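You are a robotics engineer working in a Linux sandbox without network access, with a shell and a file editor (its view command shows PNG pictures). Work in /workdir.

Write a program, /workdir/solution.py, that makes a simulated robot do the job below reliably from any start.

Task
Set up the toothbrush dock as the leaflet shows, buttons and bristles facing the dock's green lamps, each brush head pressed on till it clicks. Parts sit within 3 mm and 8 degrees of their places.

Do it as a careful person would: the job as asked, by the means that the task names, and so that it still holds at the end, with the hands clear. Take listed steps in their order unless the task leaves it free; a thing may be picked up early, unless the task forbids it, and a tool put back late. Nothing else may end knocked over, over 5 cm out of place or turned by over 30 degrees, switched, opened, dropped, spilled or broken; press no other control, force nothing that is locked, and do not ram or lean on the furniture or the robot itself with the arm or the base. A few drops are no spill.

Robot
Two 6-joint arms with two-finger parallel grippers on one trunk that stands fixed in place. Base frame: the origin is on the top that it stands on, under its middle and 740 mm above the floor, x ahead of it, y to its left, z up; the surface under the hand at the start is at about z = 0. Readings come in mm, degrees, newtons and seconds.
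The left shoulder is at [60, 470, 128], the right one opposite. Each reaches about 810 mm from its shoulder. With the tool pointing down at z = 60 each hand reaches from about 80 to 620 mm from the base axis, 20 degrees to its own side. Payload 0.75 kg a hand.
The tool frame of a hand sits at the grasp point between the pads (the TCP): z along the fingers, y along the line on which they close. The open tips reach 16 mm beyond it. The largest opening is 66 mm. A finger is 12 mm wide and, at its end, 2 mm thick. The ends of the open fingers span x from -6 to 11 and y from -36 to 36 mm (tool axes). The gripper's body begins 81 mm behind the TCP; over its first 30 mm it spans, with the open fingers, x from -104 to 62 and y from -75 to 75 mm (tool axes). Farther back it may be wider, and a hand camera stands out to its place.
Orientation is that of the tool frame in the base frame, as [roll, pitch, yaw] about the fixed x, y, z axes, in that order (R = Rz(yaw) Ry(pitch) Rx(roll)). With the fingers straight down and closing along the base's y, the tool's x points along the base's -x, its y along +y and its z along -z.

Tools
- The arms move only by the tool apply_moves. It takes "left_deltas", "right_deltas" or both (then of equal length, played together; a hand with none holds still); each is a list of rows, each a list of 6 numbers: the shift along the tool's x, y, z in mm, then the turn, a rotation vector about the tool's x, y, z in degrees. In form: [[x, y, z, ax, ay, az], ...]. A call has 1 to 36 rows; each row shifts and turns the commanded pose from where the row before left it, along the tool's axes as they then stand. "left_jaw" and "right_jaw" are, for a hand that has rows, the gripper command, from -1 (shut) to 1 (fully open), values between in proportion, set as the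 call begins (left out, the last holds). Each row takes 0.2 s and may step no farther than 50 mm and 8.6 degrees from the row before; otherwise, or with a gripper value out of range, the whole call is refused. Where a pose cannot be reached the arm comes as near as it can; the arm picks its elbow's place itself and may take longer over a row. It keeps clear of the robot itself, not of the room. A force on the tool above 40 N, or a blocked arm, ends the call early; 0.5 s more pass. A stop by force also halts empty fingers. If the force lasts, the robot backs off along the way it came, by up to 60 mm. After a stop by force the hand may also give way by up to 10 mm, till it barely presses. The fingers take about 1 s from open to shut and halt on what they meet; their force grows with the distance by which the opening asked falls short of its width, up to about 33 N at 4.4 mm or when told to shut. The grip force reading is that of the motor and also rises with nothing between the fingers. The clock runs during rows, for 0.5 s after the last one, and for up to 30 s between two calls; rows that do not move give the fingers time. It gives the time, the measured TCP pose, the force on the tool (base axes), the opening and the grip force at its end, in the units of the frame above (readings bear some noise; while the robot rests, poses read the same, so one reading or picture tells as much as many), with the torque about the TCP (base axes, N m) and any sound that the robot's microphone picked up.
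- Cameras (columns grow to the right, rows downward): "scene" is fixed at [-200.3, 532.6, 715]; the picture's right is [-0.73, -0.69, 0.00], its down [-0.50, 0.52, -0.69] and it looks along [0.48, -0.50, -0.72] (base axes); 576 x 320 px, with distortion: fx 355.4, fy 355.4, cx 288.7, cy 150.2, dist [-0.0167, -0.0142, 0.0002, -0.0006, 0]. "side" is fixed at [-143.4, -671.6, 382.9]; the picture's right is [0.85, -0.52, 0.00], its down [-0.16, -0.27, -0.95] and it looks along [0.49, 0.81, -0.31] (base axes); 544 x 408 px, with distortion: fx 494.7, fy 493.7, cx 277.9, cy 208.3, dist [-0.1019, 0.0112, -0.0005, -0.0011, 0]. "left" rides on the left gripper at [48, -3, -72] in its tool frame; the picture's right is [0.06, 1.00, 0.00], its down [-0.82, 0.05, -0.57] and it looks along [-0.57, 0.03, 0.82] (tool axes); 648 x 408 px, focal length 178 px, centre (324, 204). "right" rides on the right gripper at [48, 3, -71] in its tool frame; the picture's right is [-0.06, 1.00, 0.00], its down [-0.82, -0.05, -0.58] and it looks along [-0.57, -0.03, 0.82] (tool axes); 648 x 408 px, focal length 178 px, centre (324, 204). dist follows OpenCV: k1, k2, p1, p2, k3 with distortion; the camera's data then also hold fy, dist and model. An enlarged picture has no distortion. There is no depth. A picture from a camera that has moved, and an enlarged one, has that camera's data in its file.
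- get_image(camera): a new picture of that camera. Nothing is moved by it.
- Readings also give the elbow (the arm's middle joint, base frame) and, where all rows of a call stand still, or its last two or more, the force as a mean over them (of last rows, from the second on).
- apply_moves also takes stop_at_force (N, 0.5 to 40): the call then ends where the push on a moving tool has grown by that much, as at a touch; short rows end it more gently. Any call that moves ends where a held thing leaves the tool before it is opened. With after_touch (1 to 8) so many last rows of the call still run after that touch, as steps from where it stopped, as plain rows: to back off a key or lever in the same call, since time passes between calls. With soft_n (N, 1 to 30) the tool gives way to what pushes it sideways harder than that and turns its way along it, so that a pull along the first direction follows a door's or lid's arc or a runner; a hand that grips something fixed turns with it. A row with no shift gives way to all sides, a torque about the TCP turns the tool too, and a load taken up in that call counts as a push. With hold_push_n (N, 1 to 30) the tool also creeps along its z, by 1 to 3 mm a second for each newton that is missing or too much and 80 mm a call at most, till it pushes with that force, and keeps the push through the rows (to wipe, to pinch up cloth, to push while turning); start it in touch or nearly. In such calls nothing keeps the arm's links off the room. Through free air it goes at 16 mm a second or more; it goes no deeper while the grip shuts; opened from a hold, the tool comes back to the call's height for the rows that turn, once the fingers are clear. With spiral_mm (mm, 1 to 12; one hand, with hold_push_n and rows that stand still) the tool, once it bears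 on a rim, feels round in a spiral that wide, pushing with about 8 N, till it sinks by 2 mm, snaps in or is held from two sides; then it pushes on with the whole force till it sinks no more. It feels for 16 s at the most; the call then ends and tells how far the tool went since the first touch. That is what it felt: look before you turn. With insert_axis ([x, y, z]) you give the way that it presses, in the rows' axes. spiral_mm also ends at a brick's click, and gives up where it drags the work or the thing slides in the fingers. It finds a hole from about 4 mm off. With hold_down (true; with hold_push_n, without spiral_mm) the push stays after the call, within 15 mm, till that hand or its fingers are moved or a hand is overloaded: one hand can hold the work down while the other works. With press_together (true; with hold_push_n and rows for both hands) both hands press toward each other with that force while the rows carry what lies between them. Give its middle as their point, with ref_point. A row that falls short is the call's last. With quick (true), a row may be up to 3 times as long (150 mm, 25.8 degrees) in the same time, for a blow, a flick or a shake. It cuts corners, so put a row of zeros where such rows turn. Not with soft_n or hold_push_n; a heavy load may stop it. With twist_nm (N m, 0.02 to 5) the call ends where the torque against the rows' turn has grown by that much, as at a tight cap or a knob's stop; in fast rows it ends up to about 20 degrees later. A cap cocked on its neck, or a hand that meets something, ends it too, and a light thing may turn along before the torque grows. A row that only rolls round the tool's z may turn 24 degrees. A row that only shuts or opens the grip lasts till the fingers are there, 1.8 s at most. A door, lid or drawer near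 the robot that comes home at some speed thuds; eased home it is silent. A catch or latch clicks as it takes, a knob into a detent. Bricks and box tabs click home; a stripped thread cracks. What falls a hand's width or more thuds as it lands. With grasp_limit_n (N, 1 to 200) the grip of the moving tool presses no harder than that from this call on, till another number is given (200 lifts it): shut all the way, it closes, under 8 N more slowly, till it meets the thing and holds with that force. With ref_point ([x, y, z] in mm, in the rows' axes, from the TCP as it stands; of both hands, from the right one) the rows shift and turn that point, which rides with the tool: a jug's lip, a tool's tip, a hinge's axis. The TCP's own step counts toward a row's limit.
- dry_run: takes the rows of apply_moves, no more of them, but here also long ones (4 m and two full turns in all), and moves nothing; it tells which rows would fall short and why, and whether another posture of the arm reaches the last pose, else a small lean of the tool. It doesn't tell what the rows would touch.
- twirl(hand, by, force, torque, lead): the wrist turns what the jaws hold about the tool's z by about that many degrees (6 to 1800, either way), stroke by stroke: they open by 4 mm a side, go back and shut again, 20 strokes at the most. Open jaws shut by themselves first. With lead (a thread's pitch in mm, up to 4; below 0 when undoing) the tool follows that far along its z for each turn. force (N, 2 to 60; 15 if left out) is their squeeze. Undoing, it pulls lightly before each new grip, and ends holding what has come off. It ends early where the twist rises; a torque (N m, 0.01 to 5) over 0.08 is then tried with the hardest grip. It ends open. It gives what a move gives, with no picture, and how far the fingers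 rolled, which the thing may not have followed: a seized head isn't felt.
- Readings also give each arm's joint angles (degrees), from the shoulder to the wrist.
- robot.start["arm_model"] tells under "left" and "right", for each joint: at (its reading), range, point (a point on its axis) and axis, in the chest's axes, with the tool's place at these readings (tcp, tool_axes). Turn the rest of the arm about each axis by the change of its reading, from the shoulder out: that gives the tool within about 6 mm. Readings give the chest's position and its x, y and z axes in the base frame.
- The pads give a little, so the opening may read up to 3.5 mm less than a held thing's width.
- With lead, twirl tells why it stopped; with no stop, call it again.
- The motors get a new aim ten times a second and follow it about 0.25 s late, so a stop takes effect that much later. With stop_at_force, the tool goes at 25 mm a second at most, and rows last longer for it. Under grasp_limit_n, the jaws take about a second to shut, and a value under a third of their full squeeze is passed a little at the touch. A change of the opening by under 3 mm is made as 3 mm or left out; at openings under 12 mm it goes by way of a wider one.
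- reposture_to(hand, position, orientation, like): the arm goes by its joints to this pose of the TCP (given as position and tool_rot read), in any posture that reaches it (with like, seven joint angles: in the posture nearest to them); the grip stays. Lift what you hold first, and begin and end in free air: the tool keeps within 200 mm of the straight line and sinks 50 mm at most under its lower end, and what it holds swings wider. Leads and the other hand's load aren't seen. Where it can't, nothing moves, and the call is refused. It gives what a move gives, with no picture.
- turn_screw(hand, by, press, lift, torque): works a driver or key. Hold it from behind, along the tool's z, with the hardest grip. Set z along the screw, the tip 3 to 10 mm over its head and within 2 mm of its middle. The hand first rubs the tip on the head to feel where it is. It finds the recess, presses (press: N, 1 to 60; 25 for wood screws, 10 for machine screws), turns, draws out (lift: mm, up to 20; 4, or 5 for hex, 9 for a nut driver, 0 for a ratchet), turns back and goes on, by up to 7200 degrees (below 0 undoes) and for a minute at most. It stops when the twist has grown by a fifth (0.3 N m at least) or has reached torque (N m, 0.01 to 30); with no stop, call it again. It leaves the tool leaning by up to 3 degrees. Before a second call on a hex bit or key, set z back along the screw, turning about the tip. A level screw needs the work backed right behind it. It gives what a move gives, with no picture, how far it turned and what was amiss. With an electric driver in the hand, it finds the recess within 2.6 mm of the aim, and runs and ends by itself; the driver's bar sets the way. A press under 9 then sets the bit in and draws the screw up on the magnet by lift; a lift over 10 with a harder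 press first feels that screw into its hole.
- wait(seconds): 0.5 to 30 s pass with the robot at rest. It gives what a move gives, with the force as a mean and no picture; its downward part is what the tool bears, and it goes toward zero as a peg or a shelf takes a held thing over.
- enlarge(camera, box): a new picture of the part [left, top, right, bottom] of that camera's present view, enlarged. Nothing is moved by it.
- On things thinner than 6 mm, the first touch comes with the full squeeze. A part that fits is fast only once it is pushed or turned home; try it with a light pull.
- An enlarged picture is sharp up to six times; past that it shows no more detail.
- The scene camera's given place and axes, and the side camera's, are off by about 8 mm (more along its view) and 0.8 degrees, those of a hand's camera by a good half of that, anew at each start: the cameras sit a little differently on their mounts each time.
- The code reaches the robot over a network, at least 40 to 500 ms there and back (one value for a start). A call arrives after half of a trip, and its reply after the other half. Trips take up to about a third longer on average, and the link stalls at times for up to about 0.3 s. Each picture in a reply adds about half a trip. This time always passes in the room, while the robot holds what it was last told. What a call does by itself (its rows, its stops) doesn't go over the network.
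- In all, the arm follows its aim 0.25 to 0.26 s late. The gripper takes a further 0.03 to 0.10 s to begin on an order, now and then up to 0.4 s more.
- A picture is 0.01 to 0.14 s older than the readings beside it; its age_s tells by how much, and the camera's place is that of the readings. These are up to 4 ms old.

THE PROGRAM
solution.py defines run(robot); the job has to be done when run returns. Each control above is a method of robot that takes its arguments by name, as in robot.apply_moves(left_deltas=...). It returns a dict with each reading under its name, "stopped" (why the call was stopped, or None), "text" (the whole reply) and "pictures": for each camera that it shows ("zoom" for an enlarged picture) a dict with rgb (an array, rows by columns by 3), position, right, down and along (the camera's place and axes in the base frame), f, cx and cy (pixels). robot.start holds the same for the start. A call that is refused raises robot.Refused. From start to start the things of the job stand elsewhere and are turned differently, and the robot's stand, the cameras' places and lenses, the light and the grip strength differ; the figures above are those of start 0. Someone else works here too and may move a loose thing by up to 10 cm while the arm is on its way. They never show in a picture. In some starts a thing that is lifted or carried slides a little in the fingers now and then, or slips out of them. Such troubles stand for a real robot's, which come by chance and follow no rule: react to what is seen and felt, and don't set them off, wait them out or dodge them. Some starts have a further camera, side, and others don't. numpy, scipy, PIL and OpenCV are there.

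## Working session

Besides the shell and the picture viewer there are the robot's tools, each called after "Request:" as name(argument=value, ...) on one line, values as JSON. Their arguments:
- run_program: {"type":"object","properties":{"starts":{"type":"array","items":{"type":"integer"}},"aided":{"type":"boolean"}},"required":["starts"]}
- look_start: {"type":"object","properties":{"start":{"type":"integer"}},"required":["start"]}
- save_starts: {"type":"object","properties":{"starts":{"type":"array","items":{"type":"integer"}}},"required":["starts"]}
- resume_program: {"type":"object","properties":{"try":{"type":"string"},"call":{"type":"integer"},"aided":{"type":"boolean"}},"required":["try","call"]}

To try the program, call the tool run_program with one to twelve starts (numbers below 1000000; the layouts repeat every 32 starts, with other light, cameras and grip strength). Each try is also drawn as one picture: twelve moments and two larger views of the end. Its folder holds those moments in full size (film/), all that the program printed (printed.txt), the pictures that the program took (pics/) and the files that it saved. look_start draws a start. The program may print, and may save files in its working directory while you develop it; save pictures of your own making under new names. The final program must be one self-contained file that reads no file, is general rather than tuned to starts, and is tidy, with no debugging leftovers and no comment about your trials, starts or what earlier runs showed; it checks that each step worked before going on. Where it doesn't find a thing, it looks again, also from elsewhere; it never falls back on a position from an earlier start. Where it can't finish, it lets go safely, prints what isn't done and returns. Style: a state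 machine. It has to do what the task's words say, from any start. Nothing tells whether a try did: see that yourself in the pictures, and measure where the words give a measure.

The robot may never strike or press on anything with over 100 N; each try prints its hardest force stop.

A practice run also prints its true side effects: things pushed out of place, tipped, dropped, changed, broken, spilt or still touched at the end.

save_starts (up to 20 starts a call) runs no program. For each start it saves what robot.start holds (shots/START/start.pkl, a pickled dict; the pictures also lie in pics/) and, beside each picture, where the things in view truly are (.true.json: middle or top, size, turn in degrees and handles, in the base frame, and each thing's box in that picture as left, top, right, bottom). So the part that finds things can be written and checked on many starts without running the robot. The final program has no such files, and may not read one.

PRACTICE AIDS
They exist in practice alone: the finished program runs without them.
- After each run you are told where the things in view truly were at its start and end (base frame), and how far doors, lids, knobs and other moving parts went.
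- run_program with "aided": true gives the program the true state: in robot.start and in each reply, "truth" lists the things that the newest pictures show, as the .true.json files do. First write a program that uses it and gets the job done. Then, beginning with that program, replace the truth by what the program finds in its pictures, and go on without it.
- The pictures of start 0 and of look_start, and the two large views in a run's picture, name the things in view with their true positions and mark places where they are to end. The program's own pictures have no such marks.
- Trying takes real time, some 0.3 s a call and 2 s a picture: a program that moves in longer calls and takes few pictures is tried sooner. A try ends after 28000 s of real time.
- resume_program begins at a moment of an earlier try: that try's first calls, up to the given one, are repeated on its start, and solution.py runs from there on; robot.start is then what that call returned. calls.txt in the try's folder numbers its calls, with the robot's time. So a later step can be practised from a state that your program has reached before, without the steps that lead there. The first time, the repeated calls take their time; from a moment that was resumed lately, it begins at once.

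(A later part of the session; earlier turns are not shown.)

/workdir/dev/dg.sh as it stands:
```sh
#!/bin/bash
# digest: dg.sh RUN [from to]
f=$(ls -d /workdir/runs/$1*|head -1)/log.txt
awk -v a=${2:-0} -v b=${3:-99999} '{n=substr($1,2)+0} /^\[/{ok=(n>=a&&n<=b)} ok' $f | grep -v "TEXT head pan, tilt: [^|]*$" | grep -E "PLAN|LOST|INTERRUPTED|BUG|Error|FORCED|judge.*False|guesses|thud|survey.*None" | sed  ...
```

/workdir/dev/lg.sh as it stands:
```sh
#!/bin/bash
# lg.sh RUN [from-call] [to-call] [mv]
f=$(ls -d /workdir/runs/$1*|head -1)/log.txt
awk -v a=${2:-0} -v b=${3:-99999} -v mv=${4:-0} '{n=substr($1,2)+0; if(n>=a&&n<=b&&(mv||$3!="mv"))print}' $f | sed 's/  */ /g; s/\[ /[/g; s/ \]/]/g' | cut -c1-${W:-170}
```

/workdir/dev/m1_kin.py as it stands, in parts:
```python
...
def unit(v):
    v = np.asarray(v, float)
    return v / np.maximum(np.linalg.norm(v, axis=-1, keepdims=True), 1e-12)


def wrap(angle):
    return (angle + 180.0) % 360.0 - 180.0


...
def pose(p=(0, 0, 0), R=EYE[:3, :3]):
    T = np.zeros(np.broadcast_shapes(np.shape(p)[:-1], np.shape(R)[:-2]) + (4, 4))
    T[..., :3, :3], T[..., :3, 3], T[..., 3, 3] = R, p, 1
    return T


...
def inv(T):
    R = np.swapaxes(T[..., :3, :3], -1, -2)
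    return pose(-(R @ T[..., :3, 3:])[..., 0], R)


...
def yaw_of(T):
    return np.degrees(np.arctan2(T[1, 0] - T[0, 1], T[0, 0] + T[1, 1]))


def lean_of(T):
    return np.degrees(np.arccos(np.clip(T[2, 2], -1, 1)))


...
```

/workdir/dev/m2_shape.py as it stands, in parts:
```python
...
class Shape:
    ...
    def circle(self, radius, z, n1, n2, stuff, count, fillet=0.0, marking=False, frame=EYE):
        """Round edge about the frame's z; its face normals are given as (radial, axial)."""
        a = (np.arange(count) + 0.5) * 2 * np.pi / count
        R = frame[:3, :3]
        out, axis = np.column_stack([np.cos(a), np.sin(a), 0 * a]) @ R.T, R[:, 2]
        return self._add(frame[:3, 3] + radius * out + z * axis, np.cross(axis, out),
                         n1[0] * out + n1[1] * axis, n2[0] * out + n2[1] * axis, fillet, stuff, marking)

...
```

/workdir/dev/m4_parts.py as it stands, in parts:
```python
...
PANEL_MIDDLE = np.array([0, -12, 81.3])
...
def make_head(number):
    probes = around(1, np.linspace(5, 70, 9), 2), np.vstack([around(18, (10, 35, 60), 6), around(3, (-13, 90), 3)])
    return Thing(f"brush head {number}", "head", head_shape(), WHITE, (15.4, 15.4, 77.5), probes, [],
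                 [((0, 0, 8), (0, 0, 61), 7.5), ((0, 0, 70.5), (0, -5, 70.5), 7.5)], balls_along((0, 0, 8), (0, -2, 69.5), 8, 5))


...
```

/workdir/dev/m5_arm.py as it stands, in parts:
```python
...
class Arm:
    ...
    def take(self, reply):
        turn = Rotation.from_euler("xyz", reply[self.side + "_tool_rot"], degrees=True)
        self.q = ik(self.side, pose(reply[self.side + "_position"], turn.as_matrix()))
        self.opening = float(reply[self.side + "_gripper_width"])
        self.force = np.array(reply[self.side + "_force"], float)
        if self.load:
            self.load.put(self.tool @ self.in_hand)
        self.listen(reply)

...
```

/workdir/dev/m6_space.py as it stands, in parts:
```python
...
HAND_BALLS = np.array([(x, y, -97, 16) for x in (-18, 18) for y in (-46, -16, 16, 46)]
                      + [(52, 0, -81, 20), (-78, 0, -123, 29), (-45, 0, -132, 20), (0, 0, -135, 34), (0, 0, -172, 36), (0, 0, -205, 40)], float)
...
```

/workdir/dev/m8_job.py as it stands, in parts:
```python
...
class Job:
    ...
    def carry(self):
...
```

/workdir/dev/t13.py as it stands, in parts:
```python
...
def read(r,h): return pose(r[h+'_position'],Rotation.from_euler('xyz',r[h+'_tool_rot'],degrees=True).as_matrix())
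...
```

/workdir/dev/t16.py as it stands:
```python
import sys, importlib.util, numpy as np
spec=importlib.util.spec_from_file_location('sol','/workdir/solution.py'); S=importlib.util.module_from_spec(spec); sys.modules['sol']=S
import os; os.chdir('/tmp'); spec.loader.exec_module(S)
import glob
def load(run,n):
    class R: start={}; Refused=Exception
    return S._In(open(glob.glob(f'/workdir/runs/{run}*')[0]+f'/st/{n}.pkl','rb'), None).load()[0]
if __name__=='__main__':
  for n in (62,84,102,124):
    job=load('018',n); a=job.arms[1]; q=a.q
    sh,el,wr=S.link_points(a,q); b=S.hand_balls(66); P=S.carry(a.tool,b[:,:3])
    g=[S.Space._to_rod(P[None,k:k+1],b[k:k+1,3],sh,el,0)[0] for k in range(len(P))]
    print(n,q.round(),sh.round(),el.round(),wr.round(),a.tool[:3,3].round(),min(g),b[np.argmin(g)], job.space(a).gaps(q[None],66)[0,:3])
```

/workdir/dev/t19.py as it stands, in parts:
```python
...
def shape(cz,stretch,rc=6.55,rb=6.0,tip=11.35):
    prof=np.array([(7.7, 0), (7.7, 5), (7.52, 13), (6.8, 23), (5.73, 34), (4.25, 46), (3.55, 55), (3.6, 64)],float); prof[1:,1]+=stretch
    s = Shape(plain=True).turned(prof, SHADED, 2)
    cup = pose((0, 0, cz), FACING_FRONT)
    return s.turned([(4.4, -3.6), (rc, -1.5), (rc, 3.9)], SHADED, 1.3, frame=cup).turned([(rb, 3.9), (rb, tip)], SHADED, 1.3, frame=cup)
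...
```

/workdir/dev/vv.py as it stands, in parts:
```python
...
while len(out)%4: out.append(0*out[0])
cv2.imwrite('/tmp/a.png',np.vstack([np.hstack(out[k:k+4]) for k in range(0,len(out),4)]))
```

```bash
cd /workdir/dev && sed -n 286,406p m8_job.py
```

```text
        """Poses at which to look for a thing: where it stood, on what carried it; in its holder; wherever its colour shows."""
        support, holder = thing.rests_on, thing.holder
        if thing.was is not None:
            yield support.T @ inv(support.was) @ thing.was if support and support.T is not None else thing.was
        thing.rests_on, thing.faced, evidence = None, thing.kind != "handle", self.evidence(thing, views)
        if holder and holder.T is not None:
            slots = holder.T @ upright(0, 0, 0, 180.0 * (holder.T[0, 1] < 0)) @ np.array(holder.slots)
            yield from (T for T in slots[np.argsort(-evidence.scores(slots).sum(0))] if self.is_free(thing, T))
        last = thing.fell_at if thing.was is None else thing.was[:3, 3]
        for area in [TABLE_AREA] if last is None else [last[:2, None] + (-135, 135), TABLE_AREA]:
            trace("guesses", thing.name, [(round(score, 2), six(T).round()) for score, T in guesses(evidence, area)])  # DEV
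            yield from (T for score, T in guesses(evidence, area) if self.is_free(thing, T))
        thing.rests_on = support

    def find(self, thing, views):
        for T in self.candidates(thing, views):
            arm = self.inspect(thing, T, self.arms_near(T))
            if arm:
                holder = thing.holder
                in_holder = holder and holder.T is not None and np.linalg.norm((holder.T @ np.array(holder.slots) - thing.T)[:, :3, 3], axis=1).min() < 7
                thing.rests_on, level = (holder, holder.slots[0][2, 3]) if in_holder else (None, 0.0)
                thing.level = level if abs(thing.T[2, 3] - level) < 3.5 and lean_of(thing.T) < 3 else None
                for step in self.steps:
                    if step.part is thing and step.on_base:
                        self.judge(step, arm)
                return

    def remeasure(self, arm, thing, cov, focus=None):
        """Checks that a thing is where it was, and takes its place as this camera now sees it."""
        if not (self.eyes.measure(arm, thing, cov, focus) or self.eyes.measure(arm, thing, cov + loose_spread(thing.T, 6, 6))):
            raise Lost(thing)

    def see_load(self, arm):
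        """Measures how the part sits in the fingers, and tells whether it has slid much."""
        before = arm.in_hand
        if not self.eyes.measure_load(arm):
            raise Interrupted("the part doesn't show in the fingers")
        return np.abs(six(inv(before) @ arm.in_hand)).max() > 4

    def judge(self, step, arm):
        """Judges a step whose part this arm has just measured."""
        self.eyes.measure(arm, step.base, loose_spread(step.base.T, 1.0, 0.7), step.focus)
        step.judge()

    def review(self, step):
        """Judges a step anew from a good view of its part, and of the head that the part may carry."""
        part, postures = step.part, []
        for arm in 2 * self.arms_near(part.T):
            if self.visit(arm, part, part.T, -part.T[:3, 1] if part.kind == "handle" else None, postures):
                postures.append(arm.q)
                if self.eyes.measure(arm, part, loose_spread(part.T, 1.5, 2.5)):
                    for other in self.steps:
                        head = other.part
                        if head.kind == "head" and head in part.riders and self.eyes.measure(arm, head, loose_spread(head.T, 1.0, 3.0)):
                            other.judge()
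                    return self.judge(step, arm)
        if postures:
            raise Lost(part)

    # ------------------------------------------------------------ states

    def raise_hands(self):
        for arm in self.arms:
            self.rise(arm, max(CLEAR_HEIGHT - arm.tool[2, 3], 0), 25.0)
        for arm in self.arms:
            arm.travel([self.lookout(arm, PARKING)], 36.0)
            self.parked.add(arm)
        for arm in self.arms:
            for place in LOOKOUTS[0]:
                self.go(arm, self.lookout(arm, place), FULL_OPENING)
                self.eyes.picture(arm)
                pics = []
                for opening in (FULL_OPENING, 24.0):
                    arm.set_opening(opening)
                    pics.append(self.eyes.picture(arm, carry(arm.tool, box_corners((14, opening + 24, 26), (3, 0, 4))), 12.0))
                if self.eyes.find_fingers(arm, pics):
                    break
        return State.SURVEY

    def survey(self):
        self.searching = True
        for attempt in range(len(LOOKOUTS)):
            views = self.look_around(attempt)
            trace_views(self, views)  # DEV
            if len(self.eyes.calibration.sightings) < 8:
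                self.find_dock_first(views)
                if self.dock.T is None:
                    continue
            for thing in self.sought(MOST_SEARCHES):
                if thing.rests_on in (None, thing.holder) or thing.rests_on.T is not None:
                    self.find(thing, views)
            if not self.sought(MOST_SEARCHES):
                break
        for thing in self.things:
            thing.misses = thing.misses + 1 if thing.T is None else 0
        self.searching = False
        trace_survey(self)  # DEV
        return self.going_on()

    def going_on(self):
        """The state from which to go on after an interruption."""
        if not any(arm.load for arm in self.arms):
            return State.CHOOSE
        if self.step.failures >= MOST_FAILURES + 3:
            return State.LET_GO
        return State.CARRY if self.step.ready and self.carries < 3 and self.step.failures < MOST_FAILURES else State.PUT_ASIDE

    def planner(self):
        part = self.step.part
        return Planner(self.arms, self.placed(but=part), part, self.step.seat if self.step.ready else None)

    def choose(self):
        """Takes the next step that is open and can be done, and plans the part's next move."""
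        for self.step in self.errands[:1]:
            if self.step.part.T is not None and self.step.failures < MOST_FAILURES + 2:
                self.plan = self.planner().best(self.step.barred, aside=True)
                if self.plan:
                    trace_plan(self)  # DEV
                    return State.PICK
        self.errands = []
        for self.step in self.steps:
```

```bash
cd /workdir/dev && sed -n 120,165p m4_parts.py; sed -n 150,383p m7_eyes.py
```

```text
    @property
    def top(self):
        return min(self.size[2] + (5.0 if self.was is None else self.was[2, 3]), BRUSH_TOP)

    @property
    def rides(self):
        return self.rests_on is not None and self in self.rests_on.riders

    @property
    def pieces(self):
        return [(self, EYE)] + list(self.riders.items())

    def whole(self, T, camera):
        """The shape of the thing at a pose, with its riders; a handle's panel counts only if it faces the camera."""
        front = self.faced and unit(carry(inv(T), camera[:3, 3]) - PANEL_MIDDLE)[1] < -0.1
        return Stack([(piece.shape if front or piece.faceless is None else piece.faceless, offset) for piece, offset in self.pieces])

    def bounds(self, margin=0.0):
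        """Corners of a box round the thing and its riders."""
        size = np.append(self.size[:2], max(offset[2, 3] + piece.size[2] for piece, offset in self.pieces))
        return box_corners(size + 2 * margin, size * UP / 2)

    def put(self, T):
        for piece, offset in self.pieces:
            piece.T = T @ offset


def make_dock():
    size = (200, 85, DOCK_TOP)
    posts = [((k * POST_PITCH, POST_Y, 20), (k * POST_PITCH, POST_Y, POST_TOP - 4.5), 4.5) for k in (-1, 0, 1)]
    return Thing("dock", "dock", dock_shape(), WHITE, size, slab_probes(size, DOCK_TOP), rods=posts)


def make_tray():
    size = (172, 56, 16)
    x, y = mesh(np.linspace(-78, 78, 9), (-20, 0, 20))
    walls = [(pose((0, k * 26.8, 8)), np.array([86, 1.2, 8])) for k in (-1, 1)] + [(pose((k * 84.8, 0, 8)), np.array([1.2, 28, 8])) for k in (-1, 1)]
    return Thing("drip tray", "tray", tray_shape(), SLATE, size, slab_probes(size, 8), walls, balls=np.column_stack([x, y, 0 * x + 8, 0 * x + 8]))


def make_handle(colour):
    probes = around(3, np.linspace(22, 130, 8), 2), np.vstack([around(26, (40, 85, 125), 6), around(4, (-22, 172), 3)])
    handle = Thing(COLOUR_NAMES[colour] + " handle", "handle", handle_shape(colour), colour, (28, 28, SHAFT_TOP), probes, [],
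                   [((0, 0, 14), (0, 0, 128), 14), ((0, 0, 140), (0, 0, 170), 5)], balls_along((0, 0, 14), (0, 0, 130), 14, 8))
    handle.faced, handle.faceless = False, handle_shape(colour, panel=False)
    return handle
    return moved_spread(pose(R=T[:3, :3].T), spread_of(across, across, up, lean, lean, yaw))


def levelled(thing, T, cov):
    """A prior pose and its covariance, with the height and lean put right for a thing that stands on something known."""
    if thing.level is None:
        return T, cov
    free = np.array([1, 1, 0, 0, 0, 1])
    return upright(*T[:2, 3], thing.level, yaw_of(T)), cov * np.outer(free, free) + spread_of(0.5, 0.5, 0.9, 0.6, 0.6, 0)


def spins(*angles):
    return pose(R=spin(2, np.array(angles, float)))


def spins_of(thing):
    """Turns about its axis from which to begin the fit of a thing that may have spun."""
    return spins(0, -14, 14, -30, 30, -50, 50) if thing.kind == "head" else spins(0)


def panel_votes(pic, T, others):
    """For each turn of a handle: how well a white panel stands out from the flanks there, and whether it would be in full sight."""
    eye, poses = pic.camera[:3, 3], T @ pose(R=spin(2, PANEL_TURNS))
    points = np.stack([carry(poses, PANEL), carry(poses, FLANKS)])
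    uv, local_eye = pic.project(points), carry(inv(poses), eye[None])
    to_panel, to_flank = unit(local_eye - PANEL), unit(local_eye - FLANKS)
    flat = unit(to_panel[..., :2])
    seen = (to_panel[..., 1] < -0.05) & ((to_flank * unit(FLANKS * (1, 1, 0))).sum(-1) > 0.05) & pic.holds(uv).all(0)
    seen &= np.abs(PANEL[:, 0] * flat[..., 1] - PANEL[:, 1] * flat[..., 0]) < 12
    for shape, place in others:
        hidden = shape.blocks(carry(inv(place), eye), carry(inv(place), points.reshape(-1, 3)), 2.5)
        seen &= ~hidden.reshape(points.shape[:-1]).any(0)
    a, b = pic.colours(uv[0]), pic.colours(uv[1])
    white = ramp(saturation(a), 0.24, 0.12) * ramp(a.min(-1), 55, 95)
    edge = np.maximum(ramp(np.log((a.min(-1) + 5) / (b.min(-1) + 5)), 0.15, 0.45), ramp(saturation(b) - saturation(a), 0.08, 0.2))
    votes = (white * edge * seen).sum(1) / np.maximum(seen.sum(1), 8)
    return gaussian_filter1d(votes, 1.5, mode="wrap"), seen.sum(1) >= 6


def better(near, far):
    """The fit near the expected pose, unless the one from a wider search is clearly better."""
    return far if far and (not near or far.merit > near.merit + 0.04) else near


class Eyes:
    def __init__(self, robot, arms, things):
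        self.robot, self.things = robot, things
        self.calibration, self.dice = Calibration(arms), np.random.default_rng(0)
        self.lens = {arm.side: Picture(robot.start["pictures"][arm.side]) for arm in arms}
        self.gain = {side: table_gain(lens) for side, lens in self.lens.items()}

    def known(self, but=None):
        return [thing for thing in self.things if thing.T is not None and thing is not but]

    def picture(self, arm, points=None, pad=6.0):
        """The whole view of a hand's camera, or the part of it that holds these points."""
        if points is None:
            reply = self.robot.get_image(camera=arm.side)
        else:
            lens = self.lens[arm.side]
            lens.camera = arm.camera_at(arm.q)
            uv = np.clip(lens.project(points), 0, lens.size)
            size = lens.size * np.clip(((np.ptp(uv, axis=0) + 2 * pad) / lens.size).max(), 1 / 6, 1)
            corner = np.clip((uv.min(0) + uv.max(0) - size) / 2, 0, lens.size - size)
            reply = self.robot.enlarge(camera=arm.side, box=[float(v) for v in (*corner, *(corner + size))])
        arm.listen(reply)
        pic = Picture(reply["pictures"][arm.side if points is None else "zoom"])
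        pic.arm, pic.opening, pic.q = arm, arm.opening, arm.posture_in(pic)
        pic.camera = arm.camera_at(pic.q)
        pic.robot_rods = [rod for other in self.calibration.arms for rod in arm_rods(other)[:3 if other is arm else 5]]
        gain = table_gain(pic) if points is None else None
        self.gain[arm.side] = self.gain[arm.side] if gain is None else gain
        if self.gain[arm.side] is not None:
            pic.rgb = pic.raw * self.gain[arm.side].astype(np.float32)
        if arm.load:
            arm.load.put(arm.tool_at(pic.q) @ arm.in_hand)
        return pic

    def in_the_way(self, eye, thing, T):
        """The shapes and poses of things that may stand between an eye and this thing."""
        sight, found = carry(T, thing.middle) - eye, []
        placed = [(other, other.T) for other in self.known(but=thing)]
        if thing.T is None and thing.was is not None:
            placed += [(other, T @ inv(thing.was) @ other.was) for other in self.things if other.rests_on is thing and other.T is None]
        for other, place in placed:
            offset = carry(place, other.middle) - eye
            gap = np.linalg.norm(offset - sight * np.clip(offset @ sight / (sight @ sight), 0, 1))
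            if gap < (np.linalg.norm(other.size) + np.linalg.norm(thing.size)) / 2 and other not in thing.riders:
                found.append((other.shape, place))
        return found

    def hiding(self, pic, thing, T):
        return self.in_the_way(pic.camera[:3, 3], thing, T) + [(finger_cover(pic.opening), pic.arm.tool_at(pic.q))]

    def shows(self, arm, q, thing, focus=None):
        """How many points of a thing's outline the camera would see from a posture, past the fingers and their load."""
        lens, tool = self.lens[arm.side], arm.tool_at(q)
        lens.camera = arm.camera_at(q)
        others = [(shape, T) for shape, T in self.in_the_way(lens.camera[:3, 3], thing, thing.T) if shape is not arm.load.shape]
        uv = sight_lines(lens, thing.whole(thing.T, lens.camera), thing.T, others + [(arm.load.shape, tool @ arm.in_hand), (finger_cover(arm.opening), tool)])[0]
        box = lens.project(carry(thing.T, thing.shape.corners if focus is None else focus))
        return int(((uv > box.min(0)) & (uv < box.max(0))).all(1).sum())

    def fit(self, pic, thing, T, cov, starts=(EYE,), expected=False):
        """The best fit of a thing's outline from one or more starts, or None; less of it need show just where it is expected."""
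        others = self.hiding(pic, thing, T)
        fit = best_fit([pic], thing.whole(T, pic.camera), [(T @ start, moved_spread(pose(R=start[:3, :3].T), cov)) for start in starts], others)
        trace_fit([pic], thing, T, cov, others, fit, starts)  # DEV
        near = expected and np.linalg.norm(carry(fit.T, thing.middle) - carry(T, thing.middle)) < (6.0 if fit.share > 0.9 else 3.0)
        share, count = (min(LEAST_SHARE[thing.kind], 0.42 if thing.kind == "handle" else 0.48), 20) if near else (LEAST_SHARE[thing.kind], 55 if thing.kind in ("dock", "tray") else 26)
        return fit if fit.share >= share and fit.count >= count else None

    def measure(self, arm, thing, cov, focus=None):
        """Whether a thing is about where it was last seen; if so, it takes the place at which this camera sees it."""
        pic = self.picture(arm, carry(thing.T, thing.shape.corners if focus is None else focus), 10.0)
        T, cov = levelled(thing, thing.T, cov + self.calibration.doubt(arm, pic.q, thing.T, thing.mark, thing.last_view))
        fit = self.fit(pic, thing, T, cov, expected=True)
        if not fit or fit.share < (0.85 if thing.kind == "head" else 0.65):
            fit = better(fit, self.fit(pic, thing, *levelled(thing, T, 5 * cov), spins_of(thing)))
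        if fit:
            thing.put(fit.T)
            thing.mark, thing.last_view = None, (arm, pic.q)
            if thing.kind == "handle":
                self.find_panel(pic, thing)
        return fit is not None

    def find_panel(self, pic, handle):
        """Turns a handle's pose to where its panel shows; if the panel is missing from where it should be, the front is unknown again."""
        votes, in_sight = panel_votes(pic, handle.T, self.hiding(pic, handle, handle.T) + [(rider.shape, rider.T) for rider in handle.riders])
        turn, ahead = PANEL_TURNS[votes.argmax()], np.abs(PANEL_TURNS) <= 12
        trace("panel", handle.name, handle.faced, votes.max(), turn, votes[ahead].max(), in_sight[ahead].all())  # DEV
        if votes.max() > 0.42 and (abs(turn) > 4 or not handle.faced):
            handle.faced, T = True, handle.T @ upright(0, 0, 0, turn)
            fit = self.fit(pic, handle, T, spread_of(0.7, 0.7, 0.7, 0.4, 0.4, 4), spins(0, -7, 7), expected=True)
            handle.put(fit.T if fit else T)
        elif votes[ahead].max() < 0.15 and in_sight[ahead].all():
            handle.faced = False

    def measure_load(self, arm):
        """Whether the part shows in the fingers; if so, the arm learns how it sits there, since it may have slid."""
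        part = arm.load
        pad = pose(carry(inv(arm.in_hand), PAD), inv(arm.in_hand)[:3, :3])
        pic = self.picture(arm, carry(part.T, part.shape.corners), 14.0)
        fit = self.fit(pic, part, part.T, moved_spread(pad, spread_of(1.0, 0.5, 1.0, 0.7, 1.3, 1.3)), expected=True)
        slides = [pad @ step_of((0, 0, 0, 0, tilt, 0)) @ inv(pad) for tilt in (-13, 13)] + list(spins_of(part))
        fit = better(fit, self.fit(pic, part, part.T, moved_spread(pad, spread_of(4, 1, 4, 2, 6, 5)), slides))
        if fit:
            part.put(fit.T)
            arm.in_hand = inv(arm.tool_at(pic.q)) @ fit.T
        return fit is not None

    def identify(self, arm, thing, T, cov, mark=None):
        """Fits a thing of which only the rough place is known; gives the fit, or None, and the picture."""
        cov = cov + self.calibration.doubt(arm, arm.q, T, mark)
        reach = 2.5 * np.sqrt(np.linalg.eigvalsh(cov[:3, :3]).max())
        pic = self.picture(arm, carry(T, thing.bounds(reach / 2)))
        places = [T]
        if reach > 10 and thing.kind != "leaflet":
            places.append(self._centred(pic, thing, T, reach))
            cov = cov * min(1.0, (25 / reach) ** 2) + loose_spread(T, 2, 2 * (thing.kind != "ring"), min(reach / 5, 8), min(reach / 25, 1.5))
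        if lies(T):
            places.append(places[-1] @ turned_about(EYE, thing.inner.mean(0), spin(1, 180.0)))
        new_dock = thing.kind == "dock" and T is not thing.was
        turns = spins(*range(0, 360, 60 if thing.kind == "head" else 180 if new_dock else 360))
        fit = self.fit(pic, thing, T, cov + spread_of(0, 0, 0, 0, 0, 18 * (thing.kind == "head")), [inv(T) @ place @ turn for place in places for turn in turns])
        if fit and new_dock and likeness(pic.colours(pic.project(carry(fit.T, LAMPS))), LAMP).mean() < 0.25:
            fit = None
        return fit, pic

    def _centred(self, pic, thing, T, reach):
        """The pose near T at which the thing's colour best fills its outline."""
        yaws = (-12, -8, -4, 0, 4, 8, 12) if thing.kind != "ring" and (thing.size[0] > 100 or lies(T)) else [0]
        x, y, yaw = mesh(*[np.linspace(-reach, reach, 21)] * 2, yaws)
        middle = carry(T, thing.middle)
        poses = shifted(turned_about(T, middle, spin(2, yaw)), np.column_stack([x, y, 0 * x]))
        scores = Evidence([pic], thing).scores(poses)[0]
        good = scores > scores.max() - 0.02
        return shifted(turned_about(T, middle, spin(2, yaw[good].mean())), (x[good].mean(), y[good].mean(), 0))

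    def find_fingers(self, arm, pics):
        """Sets where the camera sits on the hand from pictures of the fingers."""
        place, cov, found = EYE, spread_of(4.5, 3, 4.8, 0.3, 0.3, 0.3), False
        for pic in pics:
            pic.camera = arm.mount
            fit = fit_pose([pic], finger_shape(pic.opening), place, cov, rounds=6)
            trace("fingers", arm.side, six(fit.T), fit.share)  # DEV
            if fit.share > 0.6:
                place, cov, found = fit.T, np.linalg.inv(np.linalg.inv(cov) + fit.info / 4), True
        arm.eye = inv(place) @ arm.mount
        arm.set_errors(arm.errors)
        return found

    def viewpoints(self, space, thing, T, facing=None, unlike=()):
        """Joint angles from which an arm sees the whole thing, the best first; the more they differ from some, the better."""
        arm, lens, dice = space.arm, self.lens[space.arm.side], self.dice
        middle, count = carry(T, thing.middle), 5000
        places = np.column_stack([middle[:2] + dice.normal(size=(count, 2)) * 170, dice.uniform(np.clip(space.floor + 45, 120, 325), 350, count)])
        turns = tool_down(dice.uniform(-180, 180, count), dice.uniform(-28, 32, count)) @ spin(0, dice.uniform(-12, 12, count))
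        q = arm.joints_for(pose(places, turns))
        q = q[(joint_room(q) > 5) & (np.abs(places[:, 1]) < 540)]
        cameras = arm.camera_at(q)
        local = carry(inv(cameras), carry(T, thing.inner if thing.kind == "leaflet" else thing.bounds(10)))
        uv = lens.centre + lens.f * local[..., :2] / np.maximum(local[..., 2:], 1)
        outside = ((uv < (60, 8)) | (uv > (lens.size[0] - 60, CLEAR_ROWS))).any(-1).mean(-1)
        sight = cameras[:, :3, 3] - middle
        slope = unit(sight)[:, 2]
        cost = 12 * outside + np.linalg.norm(sight, axis=1) / 130 + 4 * ramp(slope, 0.75, 0.35) + np.linalg.norm((q - arm.goal) * JOINT_COST, axis=1) / 130
        if facing is not None:
            cost -= 5 * np.minimum(unit(sight) @ facing, 0.5) + 5 * np.minimum(unit(sight[:, :2]) @ facing[:2], 0.9)
        if len(unlike):
            cost -= np.minimum(np.linalg.norm((q[:, None] - np.array(unlike)) * (1, 1, 1, 1.5, 1.5, 0.5), axis=2).min(1) / 25, 4.5)
        rows = np.argsort(cost)
        rows = rows[outside[rows] < (0.55 if thing.kind == "leaflet" else 0.3)][:200]
        if len(rows):
            room = space.gaps(q[rows], arm.opening, load_balls(arm))
            cost[rows] += np.where(room.min(1) > 22, 3 * ramp(room[:, 1:].min(1), 45, 22), np.inf)
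            rows = rows[np.argsort(cost[rows])[:min(25, np.isfinite(cost[rows]).sum())]]
        points = carry(T, thing.inner) + 2 * UP
        for row in rows:
            eye = cameras[row, :3, 3]
            hidden = np.zeros(len(points), bool)
            for shape, place in self.in_the_way(eye, thing, T):
                hidden |= shape.blocks(carry(inv(place), eye), carry(inv(place), points), 0.0)
            cost[row] += 6 * hidden.mean()
        return q[rows[np.argsort(cost[rows])]]


def load_balls(arm):
    """Balls that fill what the hand holds, in the tool's frame."""
    if not arm.load:
        return np.zeros((0, 4))
    return np.vstack([np.column_stack([carry(arm.in_hand @ offset, piece.balls[:, :3]), piece.balls[:, 3]]) for piece, offset in arm.load.pieces])
```

```bash
cd /workdir/dev && cat > t48.py <<'EOF'
from t16 import *
globals().update({k:v for k,v in vars(S).items() if not k.startswith('__')})
import re,pickle
rows=[]
for d in sorted(glob.glob('/workdir/runs/03[02]_*')):
    state=None; L=open(d+'/log.txt').read().splitlines()
    for i,l in enumerate(L):
        m=re.search(r'STATE (\w+)',l)
        if m: state=m.group(1)
        m=re.search(r'fit (\d+) (\w+) handle . share ([\d.]+) n (\d+).* true \[[^\]]*\] (-?\d+)',l)
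        if m:
            f=pickle.load(open(f'{d}/fits/{m.group(1)}.pkl','rb'))
            if not f['faced'] or lean_of(f['fit'])>20: continue
            eye=carry(inv(f['fit']),f['pics'][0]['camera'][:3,3])-PANEL_MIDDLE
            true=float(m.group(5)); e0=wrap(yaw_of(f['T'])-true); e1=wrap(yaw_of(f['fit'])-true)
            rows.append((d[-11:],int(m.group(1)),state,-unit(eye)[1],np.degrees(np.arctan2(eye[0],-eye[1])),float(m.group(3)),e0,e1,f['pics'][0]['f']/np.linalg.norm(eye)))
pickle.dump(rows,open('/tmp/rows.pkl','wb'))
import collections
for hand in (0,1):
  print('in hand' if hand else 'standing')
  for lo,hi in ((-1,0.1),(.1,.15),(.15,.2),(.2,.25),(.25,.3),(.3,.4),(.4,.5),(.5,1)):
    R=[r for r in rows if lo<=r[3]<hi and (r[2] in('ALIGN','SET_DOWN') or r[2]=='PICK' and r[8]<2.6 and 0)==bool(hand)]
    if R:
        e=np.abs([r[7] for r in R]); w=np.abs([r[7] for r in R])-np.abs([r[6] for r in R])
        print(lo,hi,len(R),'err',np.percentile(e,[50,80,95,100]).round(1),'worsened',np.percentile(w,[5,50,95,100]).round(1))
for r in rows:
    if abs(r[7])>4.5 and abs(r[7])-abs(r[6])>2: print(r[:3],np.round(r[3:],2))
EOF
python3 t48.py
```

```text
standing
-1 0.1 229 err [ 0.7  2.   8.2 98.5] worsened [-0.7  0.   0.8  7.3]
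0.1 0.15 84 err [  0.6   1.2  17.2 114. ] worsened [-2.5 -0.1  2.1 15.5]
0.15 0.2 49 err [0.6 1.  2.  4.2] worsened [-1.   0.1  1.5  1.9]
0.2 0.25 64 err [0.4 0.8 1.1 1.1] worsened [-0.5 -0.1  0.2  0.7]
0.25 0.3 34 err [0.5 1.1 1.8 1.9] worsened [-0.9  0.   0.3  0.6]
0.3 0.4 52 err [ 0.6  1.1  1.6 16.8] worsened [-2.1 -0.1  0.6  0.6]
0.4 0.5 49 err [0.7 1.4 2.4 3.2] worsened [-2.  -0.1  1.1  2.1]
0.5 1 39 err [0.7 1.1 1.4 1.8] worsened [-0.7 -0.1  0.4  0.9]
in hand
-1 0.1 304 err [ 0.8  7.5 10.7 20.5] worsened [-0.4 -0.   0.5 11.1]
0.1 0.15 29 err [0.5 1.  1.1 1.4] worsened [-2.5 -0.1  0.5  0.8]
0.15 0.2 60 err [0.4 1.1 2.8 3.7] worsened [-4.1 -0.   1.2  2.6]
0.2 0.25 79 err [0.4 1.4 1.8 2. ] worsened [-0.2  0.1  0.5  0.8]
0.25 0.3 55 err [0.6 1.1 1.5 1.9] worsened [-0.4  0.   0.3  0.4]
0.3 0.4 30 err [0.7 1.7 1.8 1.9] worsened [-1.   0.   0.6  1.6]
0.4 0.5 6 err [0.1 0.2 0.3 0.3] worsened [-1.5 -0.1  0.1  0.1]
0.5 1 20 err [0.8 1.2 1.4 1.4] worsened [-0.4  0.   0.6  0.7]
('030_start11', 59, 'PICK') [ 0.13 65.61  0.87  0.98 -5.32  2.28]
('030_start12', 76, 'PICK') [  -0.46 -139.77    0.92   -0.95   -8.24    1.99]
('030_start12', 78, 'ALIGN') [  -0.46 -139.86    0.83   -1.53   -8.54    2.03]
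('030_start12', 148, 'ALIGN') [ -0.28 143.42   0.58   0.37  -6.63   2.72]
('030_start12', 152, 'ALIGN') [ -0.28 143.43   0.62   0.37  -6.63   2.71]
('030_start15', 136, 'PICK') [  0.1  -32.94   0.12  98.53 114.     5.02]
('030_start16', 92, 'PICK') [ -0.68 154.1    0.71   0.91  -5.43   1.92]
('030_start16', 97, 'ALIGN') [ -0.58 141.91   0.69   1.76   8.77   1.93]
('030_start16', 99, 'ALIGN') [ -0.58 142.01   0.71   1.73   8.62   1.93]
('030_start16', 116, 'PICK') [  -0.15 -167.76    0.99    0.83    7.81    5.39]
('030_start16', 127, 'ALIGN') [  -0.13 -173.82    0.91    7.57   14.51    5.4 ]
('030_start16', 142, 'ALIGN') [ 0.01 53.25  0.97  0.64  9.33  5.54]
('030_start16', 144, 'ALIGN') [ 0.01 14.89  0.94  8.67 15.89  5.45]
('030_start16', 147, 'ALIGN') [  0.01 -20.57   0.93   9.43  20.5    5.45]
('030_start16', 153, 'ALIGN') [  0.   -79.39   0.94   8.48  15.47   5.17]
('030_start19', 65, 'PICK') [  -0.33 -176.37    0.82   -0.89   -8.06    3.3 ]
('030_start19', 67, 'SET_DOWN') [  -0.33 -176.48    0.97   -1.05   -8.05    3.26]
('032_start16', 77, 'SET_DOWN') [ -0.04 151.9    0.39   4.82   7.3    4.9 ]
('032_start20', 56, 'PICK') [ 0.13 66.31  0.8  -0.11 -5.83  2.73]
('032_start21', 77, 'CHECK') [ 0.09 51.    0.88 10.4  17.4   4.19]
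('032_start24', 212, 'CHECK') [  0.12 -53.95   0.79  -6.23 -13.23   2.95]
```

```bash
cd /workdir/dev && W=200 ./lg.sh 032_start16 100 700 | grep -E "pink|judge brush" | grep -v "STATE\|survey\|panel" | sed -E 's/ tilt=.*//; s/share //; s/miss.*moved//' | cut -c1-125 | tail -32; W=130 ./dg.sh 032_start24 | grep -v "guesses" | cut -c1-130
```

```text
[204 t376] fit 71 pink handle r 0.42 n 62  [-3.2 10.09 -0.93 4.22 1.06 -1.07] true [499.0, -6.0, 139.0] 84
[207 t380] fit 72 pink handle r 0.42 n 62  [-6.42 7.39 -0.3 3.36 3. 0.58] true [497.0, -6.0, 136.0] 85
[207 t380] fit 73 pink handle r 0.48 n 73  [-5.83 9.22 0.23 4.05 2.85 0.41] true [497.0, -6.0, 136.0] 85
[210 t384] fit 74 pink handle r 0.42 n 52  [0.92 3.17 -0.08 1.23 -0.71 -0.78] true [496.0, -6.0, 133.0] 85
[210 t384] fit 75 pink handle r 0.45 n 67  [-6.67 8.2 1.22 3.44 3.45 1.15] true [496.0, -6.0, 133.0] 85
[213 t390] fit 76 pink handle r 0.33 n 41  [-1.87 2.74 0.05 0.92 0.55 0.01] true [406.0, -71.0, 109.0] 25
[213 t390] fit 77 pink handle r 0.39 n 37  [7.02 -14.23 -9.3 -6.93 -3.86 2.42] true [406.0, -71.0, 109.0] 25
[220 t400] fit 78 pink handle r 0.97 n 114  [0.83 3.16 -0.28 -0.04 -0.06 0.03] true [408.0, -70.0, 88.0] 26
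[220 t400] PLAN pink handle right cost 17.7 lean 35 q [62. 37. 62. -36. 85. 96.] spot None
[222 t408] fit 79 pink handle r 0.99 n 151  [-0.47 -0.08 -0.15 0.06 0.01 -0.] true [408.0, -70.0, 88.0] 26
[225 t412] fit 80 pink handle r 0.78 n 109  [-0.29 0.38 -0.26 0.34 0.09 0.] true [408.0, -70.0, 88.0] 26
[228 t416] fit 81 pink handle r 0.74 n 89  [-0.9 -0.12 0.25 0.14 0.51 0.24] true [406.0, -71.0, 147.0] 26
[228 t416] fit 82 pink handle r 0.75 n 92  [-0.3 -1.23 -2.08 -0.66 0.07 0.35] true [406.0, -71.0, 147.0] 26
[230 t419] fit 83 pink handle r 0.74 n 90  [-0.06 0.13 0.01 0.08 0.07 0.01] true [500.0, -5.0, 170.0] 85
[230 t419] fit 84 pink handle r 0.76 n 94  [0.72 -0.96 -2.6 -0.23 -0.17 -0.03] true [500.0, -5.0, 170.0] 85
[235 t425] fit 86 pink handle r 0.75 n 91  [-0.05 0.01 -0.07 0.06 0.06 0.02] true [500.0, -4.0, 133.0] 85
[235 t425] fit 87 pink handle r 0.77 n 94  [0.56 -0.98 -2.16 -0.67 -0.36 0.02] true [500.0, -4.0, 133.0] 85
[243 t435] fit 88 pink handle r 0.91 n 138  [-0.02 0.59 -0.01 0.17 0.24 0.01] true [500.0, -3.0, 116.0] 86
[244 t435] judge pink handle [0.02 0.66 -0.01 0.16 0.22 0.23] True 0.23
[346 t597] fit 129 pink handle r 0.96 n 132  [0.25 0.14 -0.01 -0.06 0.07 0.01] true [500.0, -3.0, 116.0] 86
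[353 t605] fit 132 pink handle r 0.89 n 91  [0.19 0.31 -0.1 -0.08 0.07 0.01] true [500.0, -3.0, 116.0] 86
[362 t615] fit 134 pink handle r 1.00 n 92  [-0.47 -0.18 -0.06 -0.02 0.15 -0.01] true [500.0, -3.0, 116.0] 86
[484 t802] judge brush head 1 [0.24 -0.07 0.73 0.24 -0.83 0.95] True 0.0
[496 t828] fit 187 pink handle r 0.88 n 105  [-0.09 0.07 0.3 -0.03 0.43 -0.] true [500.0, -3.0, 116.0] 86
[522 t862] fit 195 pink handle r 0.80 n 98  [-0.6 0.85 0.13 0.17 0.39 0.01] true [500.0, -4.0, 116.0] 86
[522 t862] judge brush head 2 [-0.65 0.46 0.04 0.05 0.1 0.46] True 0.0
[592 t982] judge brush head 3 [0.65 0.19 0.31 0.39 0.01 -0.17] True 0.0
[598 t994] judge brush head 1 [0.84 0.06 0.3 0.03 -0.42 0.69] True 0.0
[602 t1007] fit 229 pink handle r 0.79 n 153  [0.47 -0.44 0.12 -0.02 0.12 -0.01] true [500.0, -4.0, 116.0] 86
[603 t1007] judge brush head 2 [-0.56 0.06 0.37 0.11 -0.29 1.04] True 0.0
[604 t1007] judge pink handle [-0.13 0.34 -0.28 -0.05 0.04 0.13] True 0.65
[608 t1017] judge brush head 3 [0.8 0.1 0.09 0.29 -0.06 -0.57] True 0.0
79 t187 PLAN drip tray left cost 11.3 lean 0 q -25. -12. 148. -2. 45. -161. spot None
133 t279 PLAN black handle left cost 2.5 lean 0 q -5. 9. 99. -2. 73. 23. spot None
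162 t327 PLAN pink handle left cost 2.8 lean 0 q -20. 19. 83. -2. 78. -88. spot None
194 t381 PLAN teal handle left cost 2.8 lean 0 q -14. 13. 92. -2. 75. 5. spot None
218 t418 PLAN green ring right cost 12.5 lean 0 q 59. -4. 140. -2. 45. 157. spot 345. 35. 0. 0. 0. 0.
243 t466 PLAN green ring left cost 1.7 lean 0 q -56. 40. 70. -2. 71. -56. spot None
286 t536 PLAN yellow ring left cost 6.1 lean 20 q -55. 50. 52. -12. 59. 29. spot None
311 t576 PLAN orange ring right cost 8.5 lean 28 q 14. 30. 93. 32. 56. -98. spot None
340 t629 PLAN brush head 1 right cost 11.5 lean 0 q 44. 12. 112. -2. 57. 71. spot 345. 0. 0. 0. 0. 0.
365 t677 PLAN brush head 1 left cost 1.3 lean 0 q -58. 45. 58. -2. 77. 122. spot None
403 t749 PLAN brush head 2 left cost 9.7 lean 28 q -70. 54. 43. 4. 56. 166. spot None
445 t832 PLAN brush head 3 left cost 5.3 lean 20 q -70. 45. 58. 3. 58. 167. spot None
461 t875 INTERRUPTED the part can't be placed as it is held
474 t903 PLAN brush head 3 left cost 2.6 lean 10 q -61. 42. 64. 7. 70. -64. spot None
541 t1014 judge teal handle -0.25 -1.06 0.58 -0.09 0.01 -12.17 False -4.81
541 t1014 PLAN teal handle left cost 12.9 lean 28 q -69. 2. 107. 21. 53. -53. spot None
551 t1034 INTERRUPTED the fingers do not get round the part
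552 t1037 PLAN teal handle left cost 13.8 lean 26 q -72. 12. 92. 25. 74. -84. spot None
561 t1049 INTERRUPTED the fingers do not get round the part
562 t1053 PLAN teal handle right cost 15.1 lean 28 q 64. 37. 54. 18. 70. -47. spot None
562 t1053 INTERRUPTED there is no free way
563 t1056 PLAN teal handle left cost 16.4 lean 34 q -68. -2. 114. 26. 42. -50. spot None
576 t1075 judge teal handle -0.55 -1.78 0.85 0.1 -0.19 4.27 False 11.63
576 t1075 PLAN teal handle right cost 22.8 lean 41 q 58. 43. 49. 38. 78. -79. spot None
608 t1149 judge pink handle 0.5 -0.32 -0.06 -0.19 -0.02 3.07 False 3.28
612 t1157 judge teal handle 0.4 -0.24 0.09 -0.04 -0.16 -7.87 False -6.04
612 t1157 PLAN pink handle left cost 12.2 lean 28 q -41. -8. 119. -9. 42. 14. spot None
621 t1172 INTERRUPTED the fingers do not get round the part
622 t1176 PLAN pink handle left cost 12.2 lean 27 q -36. -5. 115. -23. 50. 46. spot None
632 t1191 INTERRUPTED the fingers do not get round the part
633 t1195 PLAN pink handle left cost 14.5 lean 28 q -34. 21. 80. -22. 100. 135. spot None
647 t1218 PLAN teal handle right cost 26.1 lean 47 q 57. 34. 68. 45. 62. 100. spot None
```

```bash
cd /workdir/dev && for r in "032_start24 543 551" "032_start24 553 561" "032_start24 614 621" "032_start21 590 600"; do W=200 ./lg.sh $r 1 | grep -E " mv |grasp off" | sed -E 's/cmd \[[^]]*\]//' | cut -c1-130 | tail -5; echo; done; cat t15.py
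```

```text
[547 t1029] mv l 5 [271. 92. 162.] err [0.06 0.52 0.89 -0.48 -0.36 -0.1]  q [-71. 5. 101. 25. 61. -66.] F [0. -0. 11.] w 44.4 
[548 t1031] mv l 5 [271. 91. 161.] err [-0.03 0.68 0.55 -0.31 0.48 -0.1]  q [-70. 5. 101. 24. 60. -66.] F [-0. -0. 16.] w 44.4 
[549 t1031] grasp off [-4.22 -1.44 -7.59 1.57 -1.93 -0.6]
[550 t1034] mv l 5 [272. 90. 162.] err [0.04 0.97 0.11 -0.41 0.71 -0.07]  q [-70. 5. 101. 24. 61. -65.] F [-0. 1. 16.] w 44.4 
[551 t1034] grasp off [-4.08 -1.16 -7.71 1.54 -1.71 -0.4]

[557 t1044] grasp off [-6.03 -2.19 -8.21 1.34 -1.53 -0.39]
[558 t1047] mv l 5 [271. 93. 163.] err [0.13 0.77 0.64 -0.8 -0.27 0.07]  q [-73. 9. 95. 27. 71. -86.] F [-0. 0. 14.] w 44.4 
[559 t1047] grasp off [-6.18 -1.56 -8.38 1.02 -1.18 -0.27]
[560 t1049] mv l 5 [272. 94. 163.] err [0.04 0.96 0.36 -0.84 -0. -0.18]  q [-72. 9. 95. 27. 71. -86.] F [-2. -0. 14.] w 44.4 
[561 t1049] grasp off [-6.71 -1.25 -8.26 0.89 -1.2 -0.27]

[617 t1167] grasp off [-6.41 -0.12 -7.8 0.22 -1.78 0.39]
[618 t1170] mv l 5 [340. 192. 162.] err [0.33 0.86 0.57 -0.33 0.27 0.7]  q [-42. -9. 117. -8. 43. 12.] F [-1. 1. 13.] w 44.3 
[619 t1170] grasp off [-6.78 -0.16 -7.77 -0.25 -1.88 -0.29]
[620 t1172] mv l 5 [340. 191. 162.] err [0.16 0.77 0.82 -0.28 -0.26 0.43]  q [-42. -8. 117. -8. 44. 12.] F [-0. 1. 12.] w 44.3 
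[621 t1172] grasp off [-6.52 -0.87 -7.79 -0.43 -1.45 0.13]

[596 t1078] mv l 5 [354. 94. 152.] err [-0.47 0.63 -1.09 0.01 0.15 -0.46]  q [-42. 28. 68. -26. 90. 104.] F [-0. -0. 1.] w 44.0 
[597 t1080] mv l 5 [354. 88. 161.] err [-0.11 0.79 0.3 0.6 -0.02 0.28]  q [-43. 28. 67. -26. 90. 103.] F [3. -1. 14.] w 44.0 
[598 t1080] grasp off [-6.28 0.21 -7.05 -1.4 0.27 0.38]
[599 t1082] mv l 5 [355. 88. 160.] err [-0.04 0.69 0.41 0.64 -0.31 -0.09]  q [-42. 29. 66. -27. 91. 103.] F [3. -1. 14.] w 44.0 
[600 t1082] grasp off [-5.51 0.46 -7.2 -0.67 -0.47 0.63]

import sys,time,pickle
from m6_space import *
from layouts import layout
np.set_printoptions(precision=0,suppress=True,linewidth=200)
class R: pass
def world(i):
    L=layout(i); r=R(); r.start=pickle.load(open(f'../shots/{i}/start.pkl','rb')); arms=[Arm(r,s) for s in('left','right')]
    def up(v,z=0): return upright(v[0],v[1],z,v[2])
    dock=make_dock(); dock.T=up(L['dock']); tray=make_tray(); tray.T=up(L['tray'])
    block=make_holder('block',(200,56,24),65,5); block.T=up(L['handle block'])
    board=make_holder('board',(170,50,12),55,12,28)
    hs=L['heads']; board.T=up(L['peg board']) if 'peg board' in L else up(np.r_[np.mean(hs,0)])
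    leaf=make_leaflet(); leaf.T=up(L.get('leaflet',(600,50,-90)))
    H=[make_handle(c) for c,_ in BRUSHES]; G=[make_ring(c) for _,c in BRUSHES]; B=[make_head(k) for k in range(3)]
    for t in H: t.T=up(L[COLOUR_NAMES[t.stuff]],5)
    for t in G: t.T=up(L[COLOUR_NAMES[t.stuff]])
    for t,s in zip(B,board.slots): t.T=board.T@s
    return arms,dock,tray,H,G,B,[dock,tray,block,board,leaf,make_pole()]+H+G+B
if __name__=='__main__':
  for i in map(int,sys.argv[1:]):
    arms,dock,tray,H,G,B,things=world(i); out=[]; t0=time.time()
    jobs=[(tray,dock.T@pose((0,POST_Y,DOCK_TOP)))]
    for P,z in((H,0),(G,SHOULDER_TOP),(B,COLLAR_TOP)):
        jobs+=[(P[k],dock.T@pose(((k-1)*POST_PITCH,POST_Y,DOCK_TOP+TRAY_FLOOR+z))) for k in(1,0,2)]
    for part,seat in jobs:
        txt=''
        for leg in range(3):
            others=[(t,t.T) for t in things if t is not part]
            p=Planner(arms,others,part,seat).best()
            if p is None: txt+='NONE'; break
            tool=part.T@p.tool; lean=180-lean_of(tool); txt+=f"{p.arm.side[0]}{lean:.0f}({p.cost:.0f})"
            if p.spot is None: break
            part.T=p.spot; txt+='>'
        part.T=seat; out.append(txt)
    print(i,*out,f'{time.time()-t0:.0f}s',flush=True)
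```

```bash
cd /workdir/dev && cat > t49.py <<'EOF'
from t16 import *
globals().update({k:v for k,v in vars(S).items() if not k.startswith('__')})
for run,n in (('032_start24',551),('032_start24',561),('032_start24',621),('032_start24',632),('032_start21',600),('032_start21',611),('032_start25',277),('032_start25',287)):
    job=load(run,n); arm=job.plan.arm; T=arm.tool
    out=[]
    for t in job.things:
        if t.kind=='head' and t.T is not None:
            c=carry(inv(T),carry(t.T,(0,0,71)))
            if np.linalg.norm(c-(0,0,-90))<90: out.append((c.round(), carry(inv(T),carry(t.T,(0,-11,71))).round(), carry(inv(T),carry(t.T,(0,0,77.5))).round()))
    print(run,n,arm.opening,arm.force.round(),*out)
print(make_head(1).size, make_head(1).rods)
EOF
python3 t49.py; ls /workdir/shots/0/pics; ls /workdir/runs/032_start25/film
```

```text
032_start24 551 44.4 [-0.  1. 16.] (array([-56.,  62., -69.]), array([-47.,  65., -74.]), array([-59.,  61., -75.])) (array([-45.,  -1., -75.]), array([-36.,  -0., -80.]), array([-49.,  -1., -80.]))
032_start24 561 44.4 [-2. -0. 14.] (array([-42.,  -0., -75.]), array([-34.,   5., -80.]), array([-45.,  -0., -80.]))
032_start24 621 44.3 [-0.  1. 12.] (array([-55., -56., -69.]), array([-45., -59., -74.]), array([-58., -56., -75.])) (array([-43.,   2., -75.]), array([-34.,  -2., -80.]), array([-46.,   2., -81.]))
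032_start24 632 44.3 [ 0.  2. 17.] (array([-43.,   1., -76.]), array([-36.,  -6., -80.]), array([-47.,   1., -82.]))
032_start21 600 44.0 [ 3. -1. 14.] (array([-42.,   1., -76.]), array([-37.,  -8., -79.]), array([-46.,   1., -82.]))
032_start21 611 44.0 [ 0.  1. 16.] (array([-44.,   1., -75.]), array([-36.,  -5., -80.]), array([-47.,   1., -81.]))
032_start25 277 40.4 [ 0. -3. 22.] (array([ 15., -62., -71.]), array([ 13., -51., -70.]), array([ 12., -62., -76.])) (array([  58.,  -49., -103.]), array([  55.,  -38., -102.]), array([  54.,  -50., -108.]))
032_start25 287 40.4 [-1. -2. 12.] (array([ -3.,  65., -75.]), array([ -1.,  54., -74.]), array([  0.,  65., -80.])) (array([ -46.,   53., -107.]), array([ -44.,   42., -106.]), array([ -43.,   53., -112.]))
[15.4 15.4 77.5] [((0, 0, 8), (0, 0, 61), 7.5), ((0, 0, 70.5), (0, -5, 70.5), 7.5)]
000_left.json
000_left.png
000_left.true.json
000_right.json
000_right.png
000_right.true.json
000_scene.json
000_scene.png
000_scene.true.json
000_side.json
000_side.png
000_side.true.json
00_0s.png
01_24s.png
02_71s.png
03_98s.png
04_136s.png
05_198s.png
06_251s.png
07_352s.png
08_442s.png
09_549s.png
10_762s.png
11_828s.png
```

```bash
cd /workdir/dev && cat > t50.py <<'EOF'
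from t16 import *
globals().update({k:v for k,v in vars(S).items() if not k.startswith('__')})
import pickle
tiles=[]
for st in range(32):
    try: s=pickle.load(open(f'/workdir/shots/{st}/start.pkl','rb'))
    except Exception: continue
    for cam in ('side','scene'):
        p=s['pictures'].get(cam)
        if not p: continue
        R=np.column_stack([p['right'],p['down'],p['along']]); C=pose(p['position'],R)
        for side in('left','right'):
            T=pose(s[side+'_position'],Rotation.from_euler('xyz',s[side+'_tool_rot'],degrees=True).as_matrix())
            pr=lambda P:(lambda L:L[...,:2]/L[...,2:]*p['f']+(p['cx'],p['cy']))(carry(inv(C)@T,P))
            c=pr(np.array([-10,0,-80.])); d=np.linalg.norm(T[:3,3]-C[:3,3]); r=150*p['f']/d
            h,w=p['rgb'].shape[:2]
            if r*.6<c[0]<w-r*.6 and r*.5<c[1]<h-r*.5:
                k=200/r; M=np.array([[k,0,200-k*c[0]],[0,k,200-k*c[1]]])
                im=cv2.warpAffine((255*(p['rgb']/255.)**0.5).astype(np.uint8),M,(400,400),flags=cv2.INTER_CUBIC)
                for b in HAND_BALLS:
                    u=(pr(b[:3])-c)*k+200; cv2.circle(im,tuple(u.astype(int).tolist()),int(b[3]*200/150),(255,255,0),1)
                for q,col in(((0,0,0),(255,0,0)),):
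                    u=(pr(np.array(q,float))-c)*k+200; cv2.circle(im,tuple(u.astype(int).tolist()),3,col,-1)
                e=unit(carry(inv(T),C[:3,3])-(0,0,-90)); cv2.putText(im,f'{st} {cam} {side} {e.round(1)}',(3,14),0,.45,(255,0,0))
                tiles.append((r,e,im))
print(len(tiles))
tiles.sort(key=lambda t:-t[0]*(1.2-abs(t[1][2])))
ims=[t[2] for t in tiles[:6]]
cv2.imwrite('/tmp/a.png',np.vstack([np.hstack(ims[:3]),np.hstack(ims[3:])])[...,::-1])
EOF
python3 t50.py
```

```text
99
```

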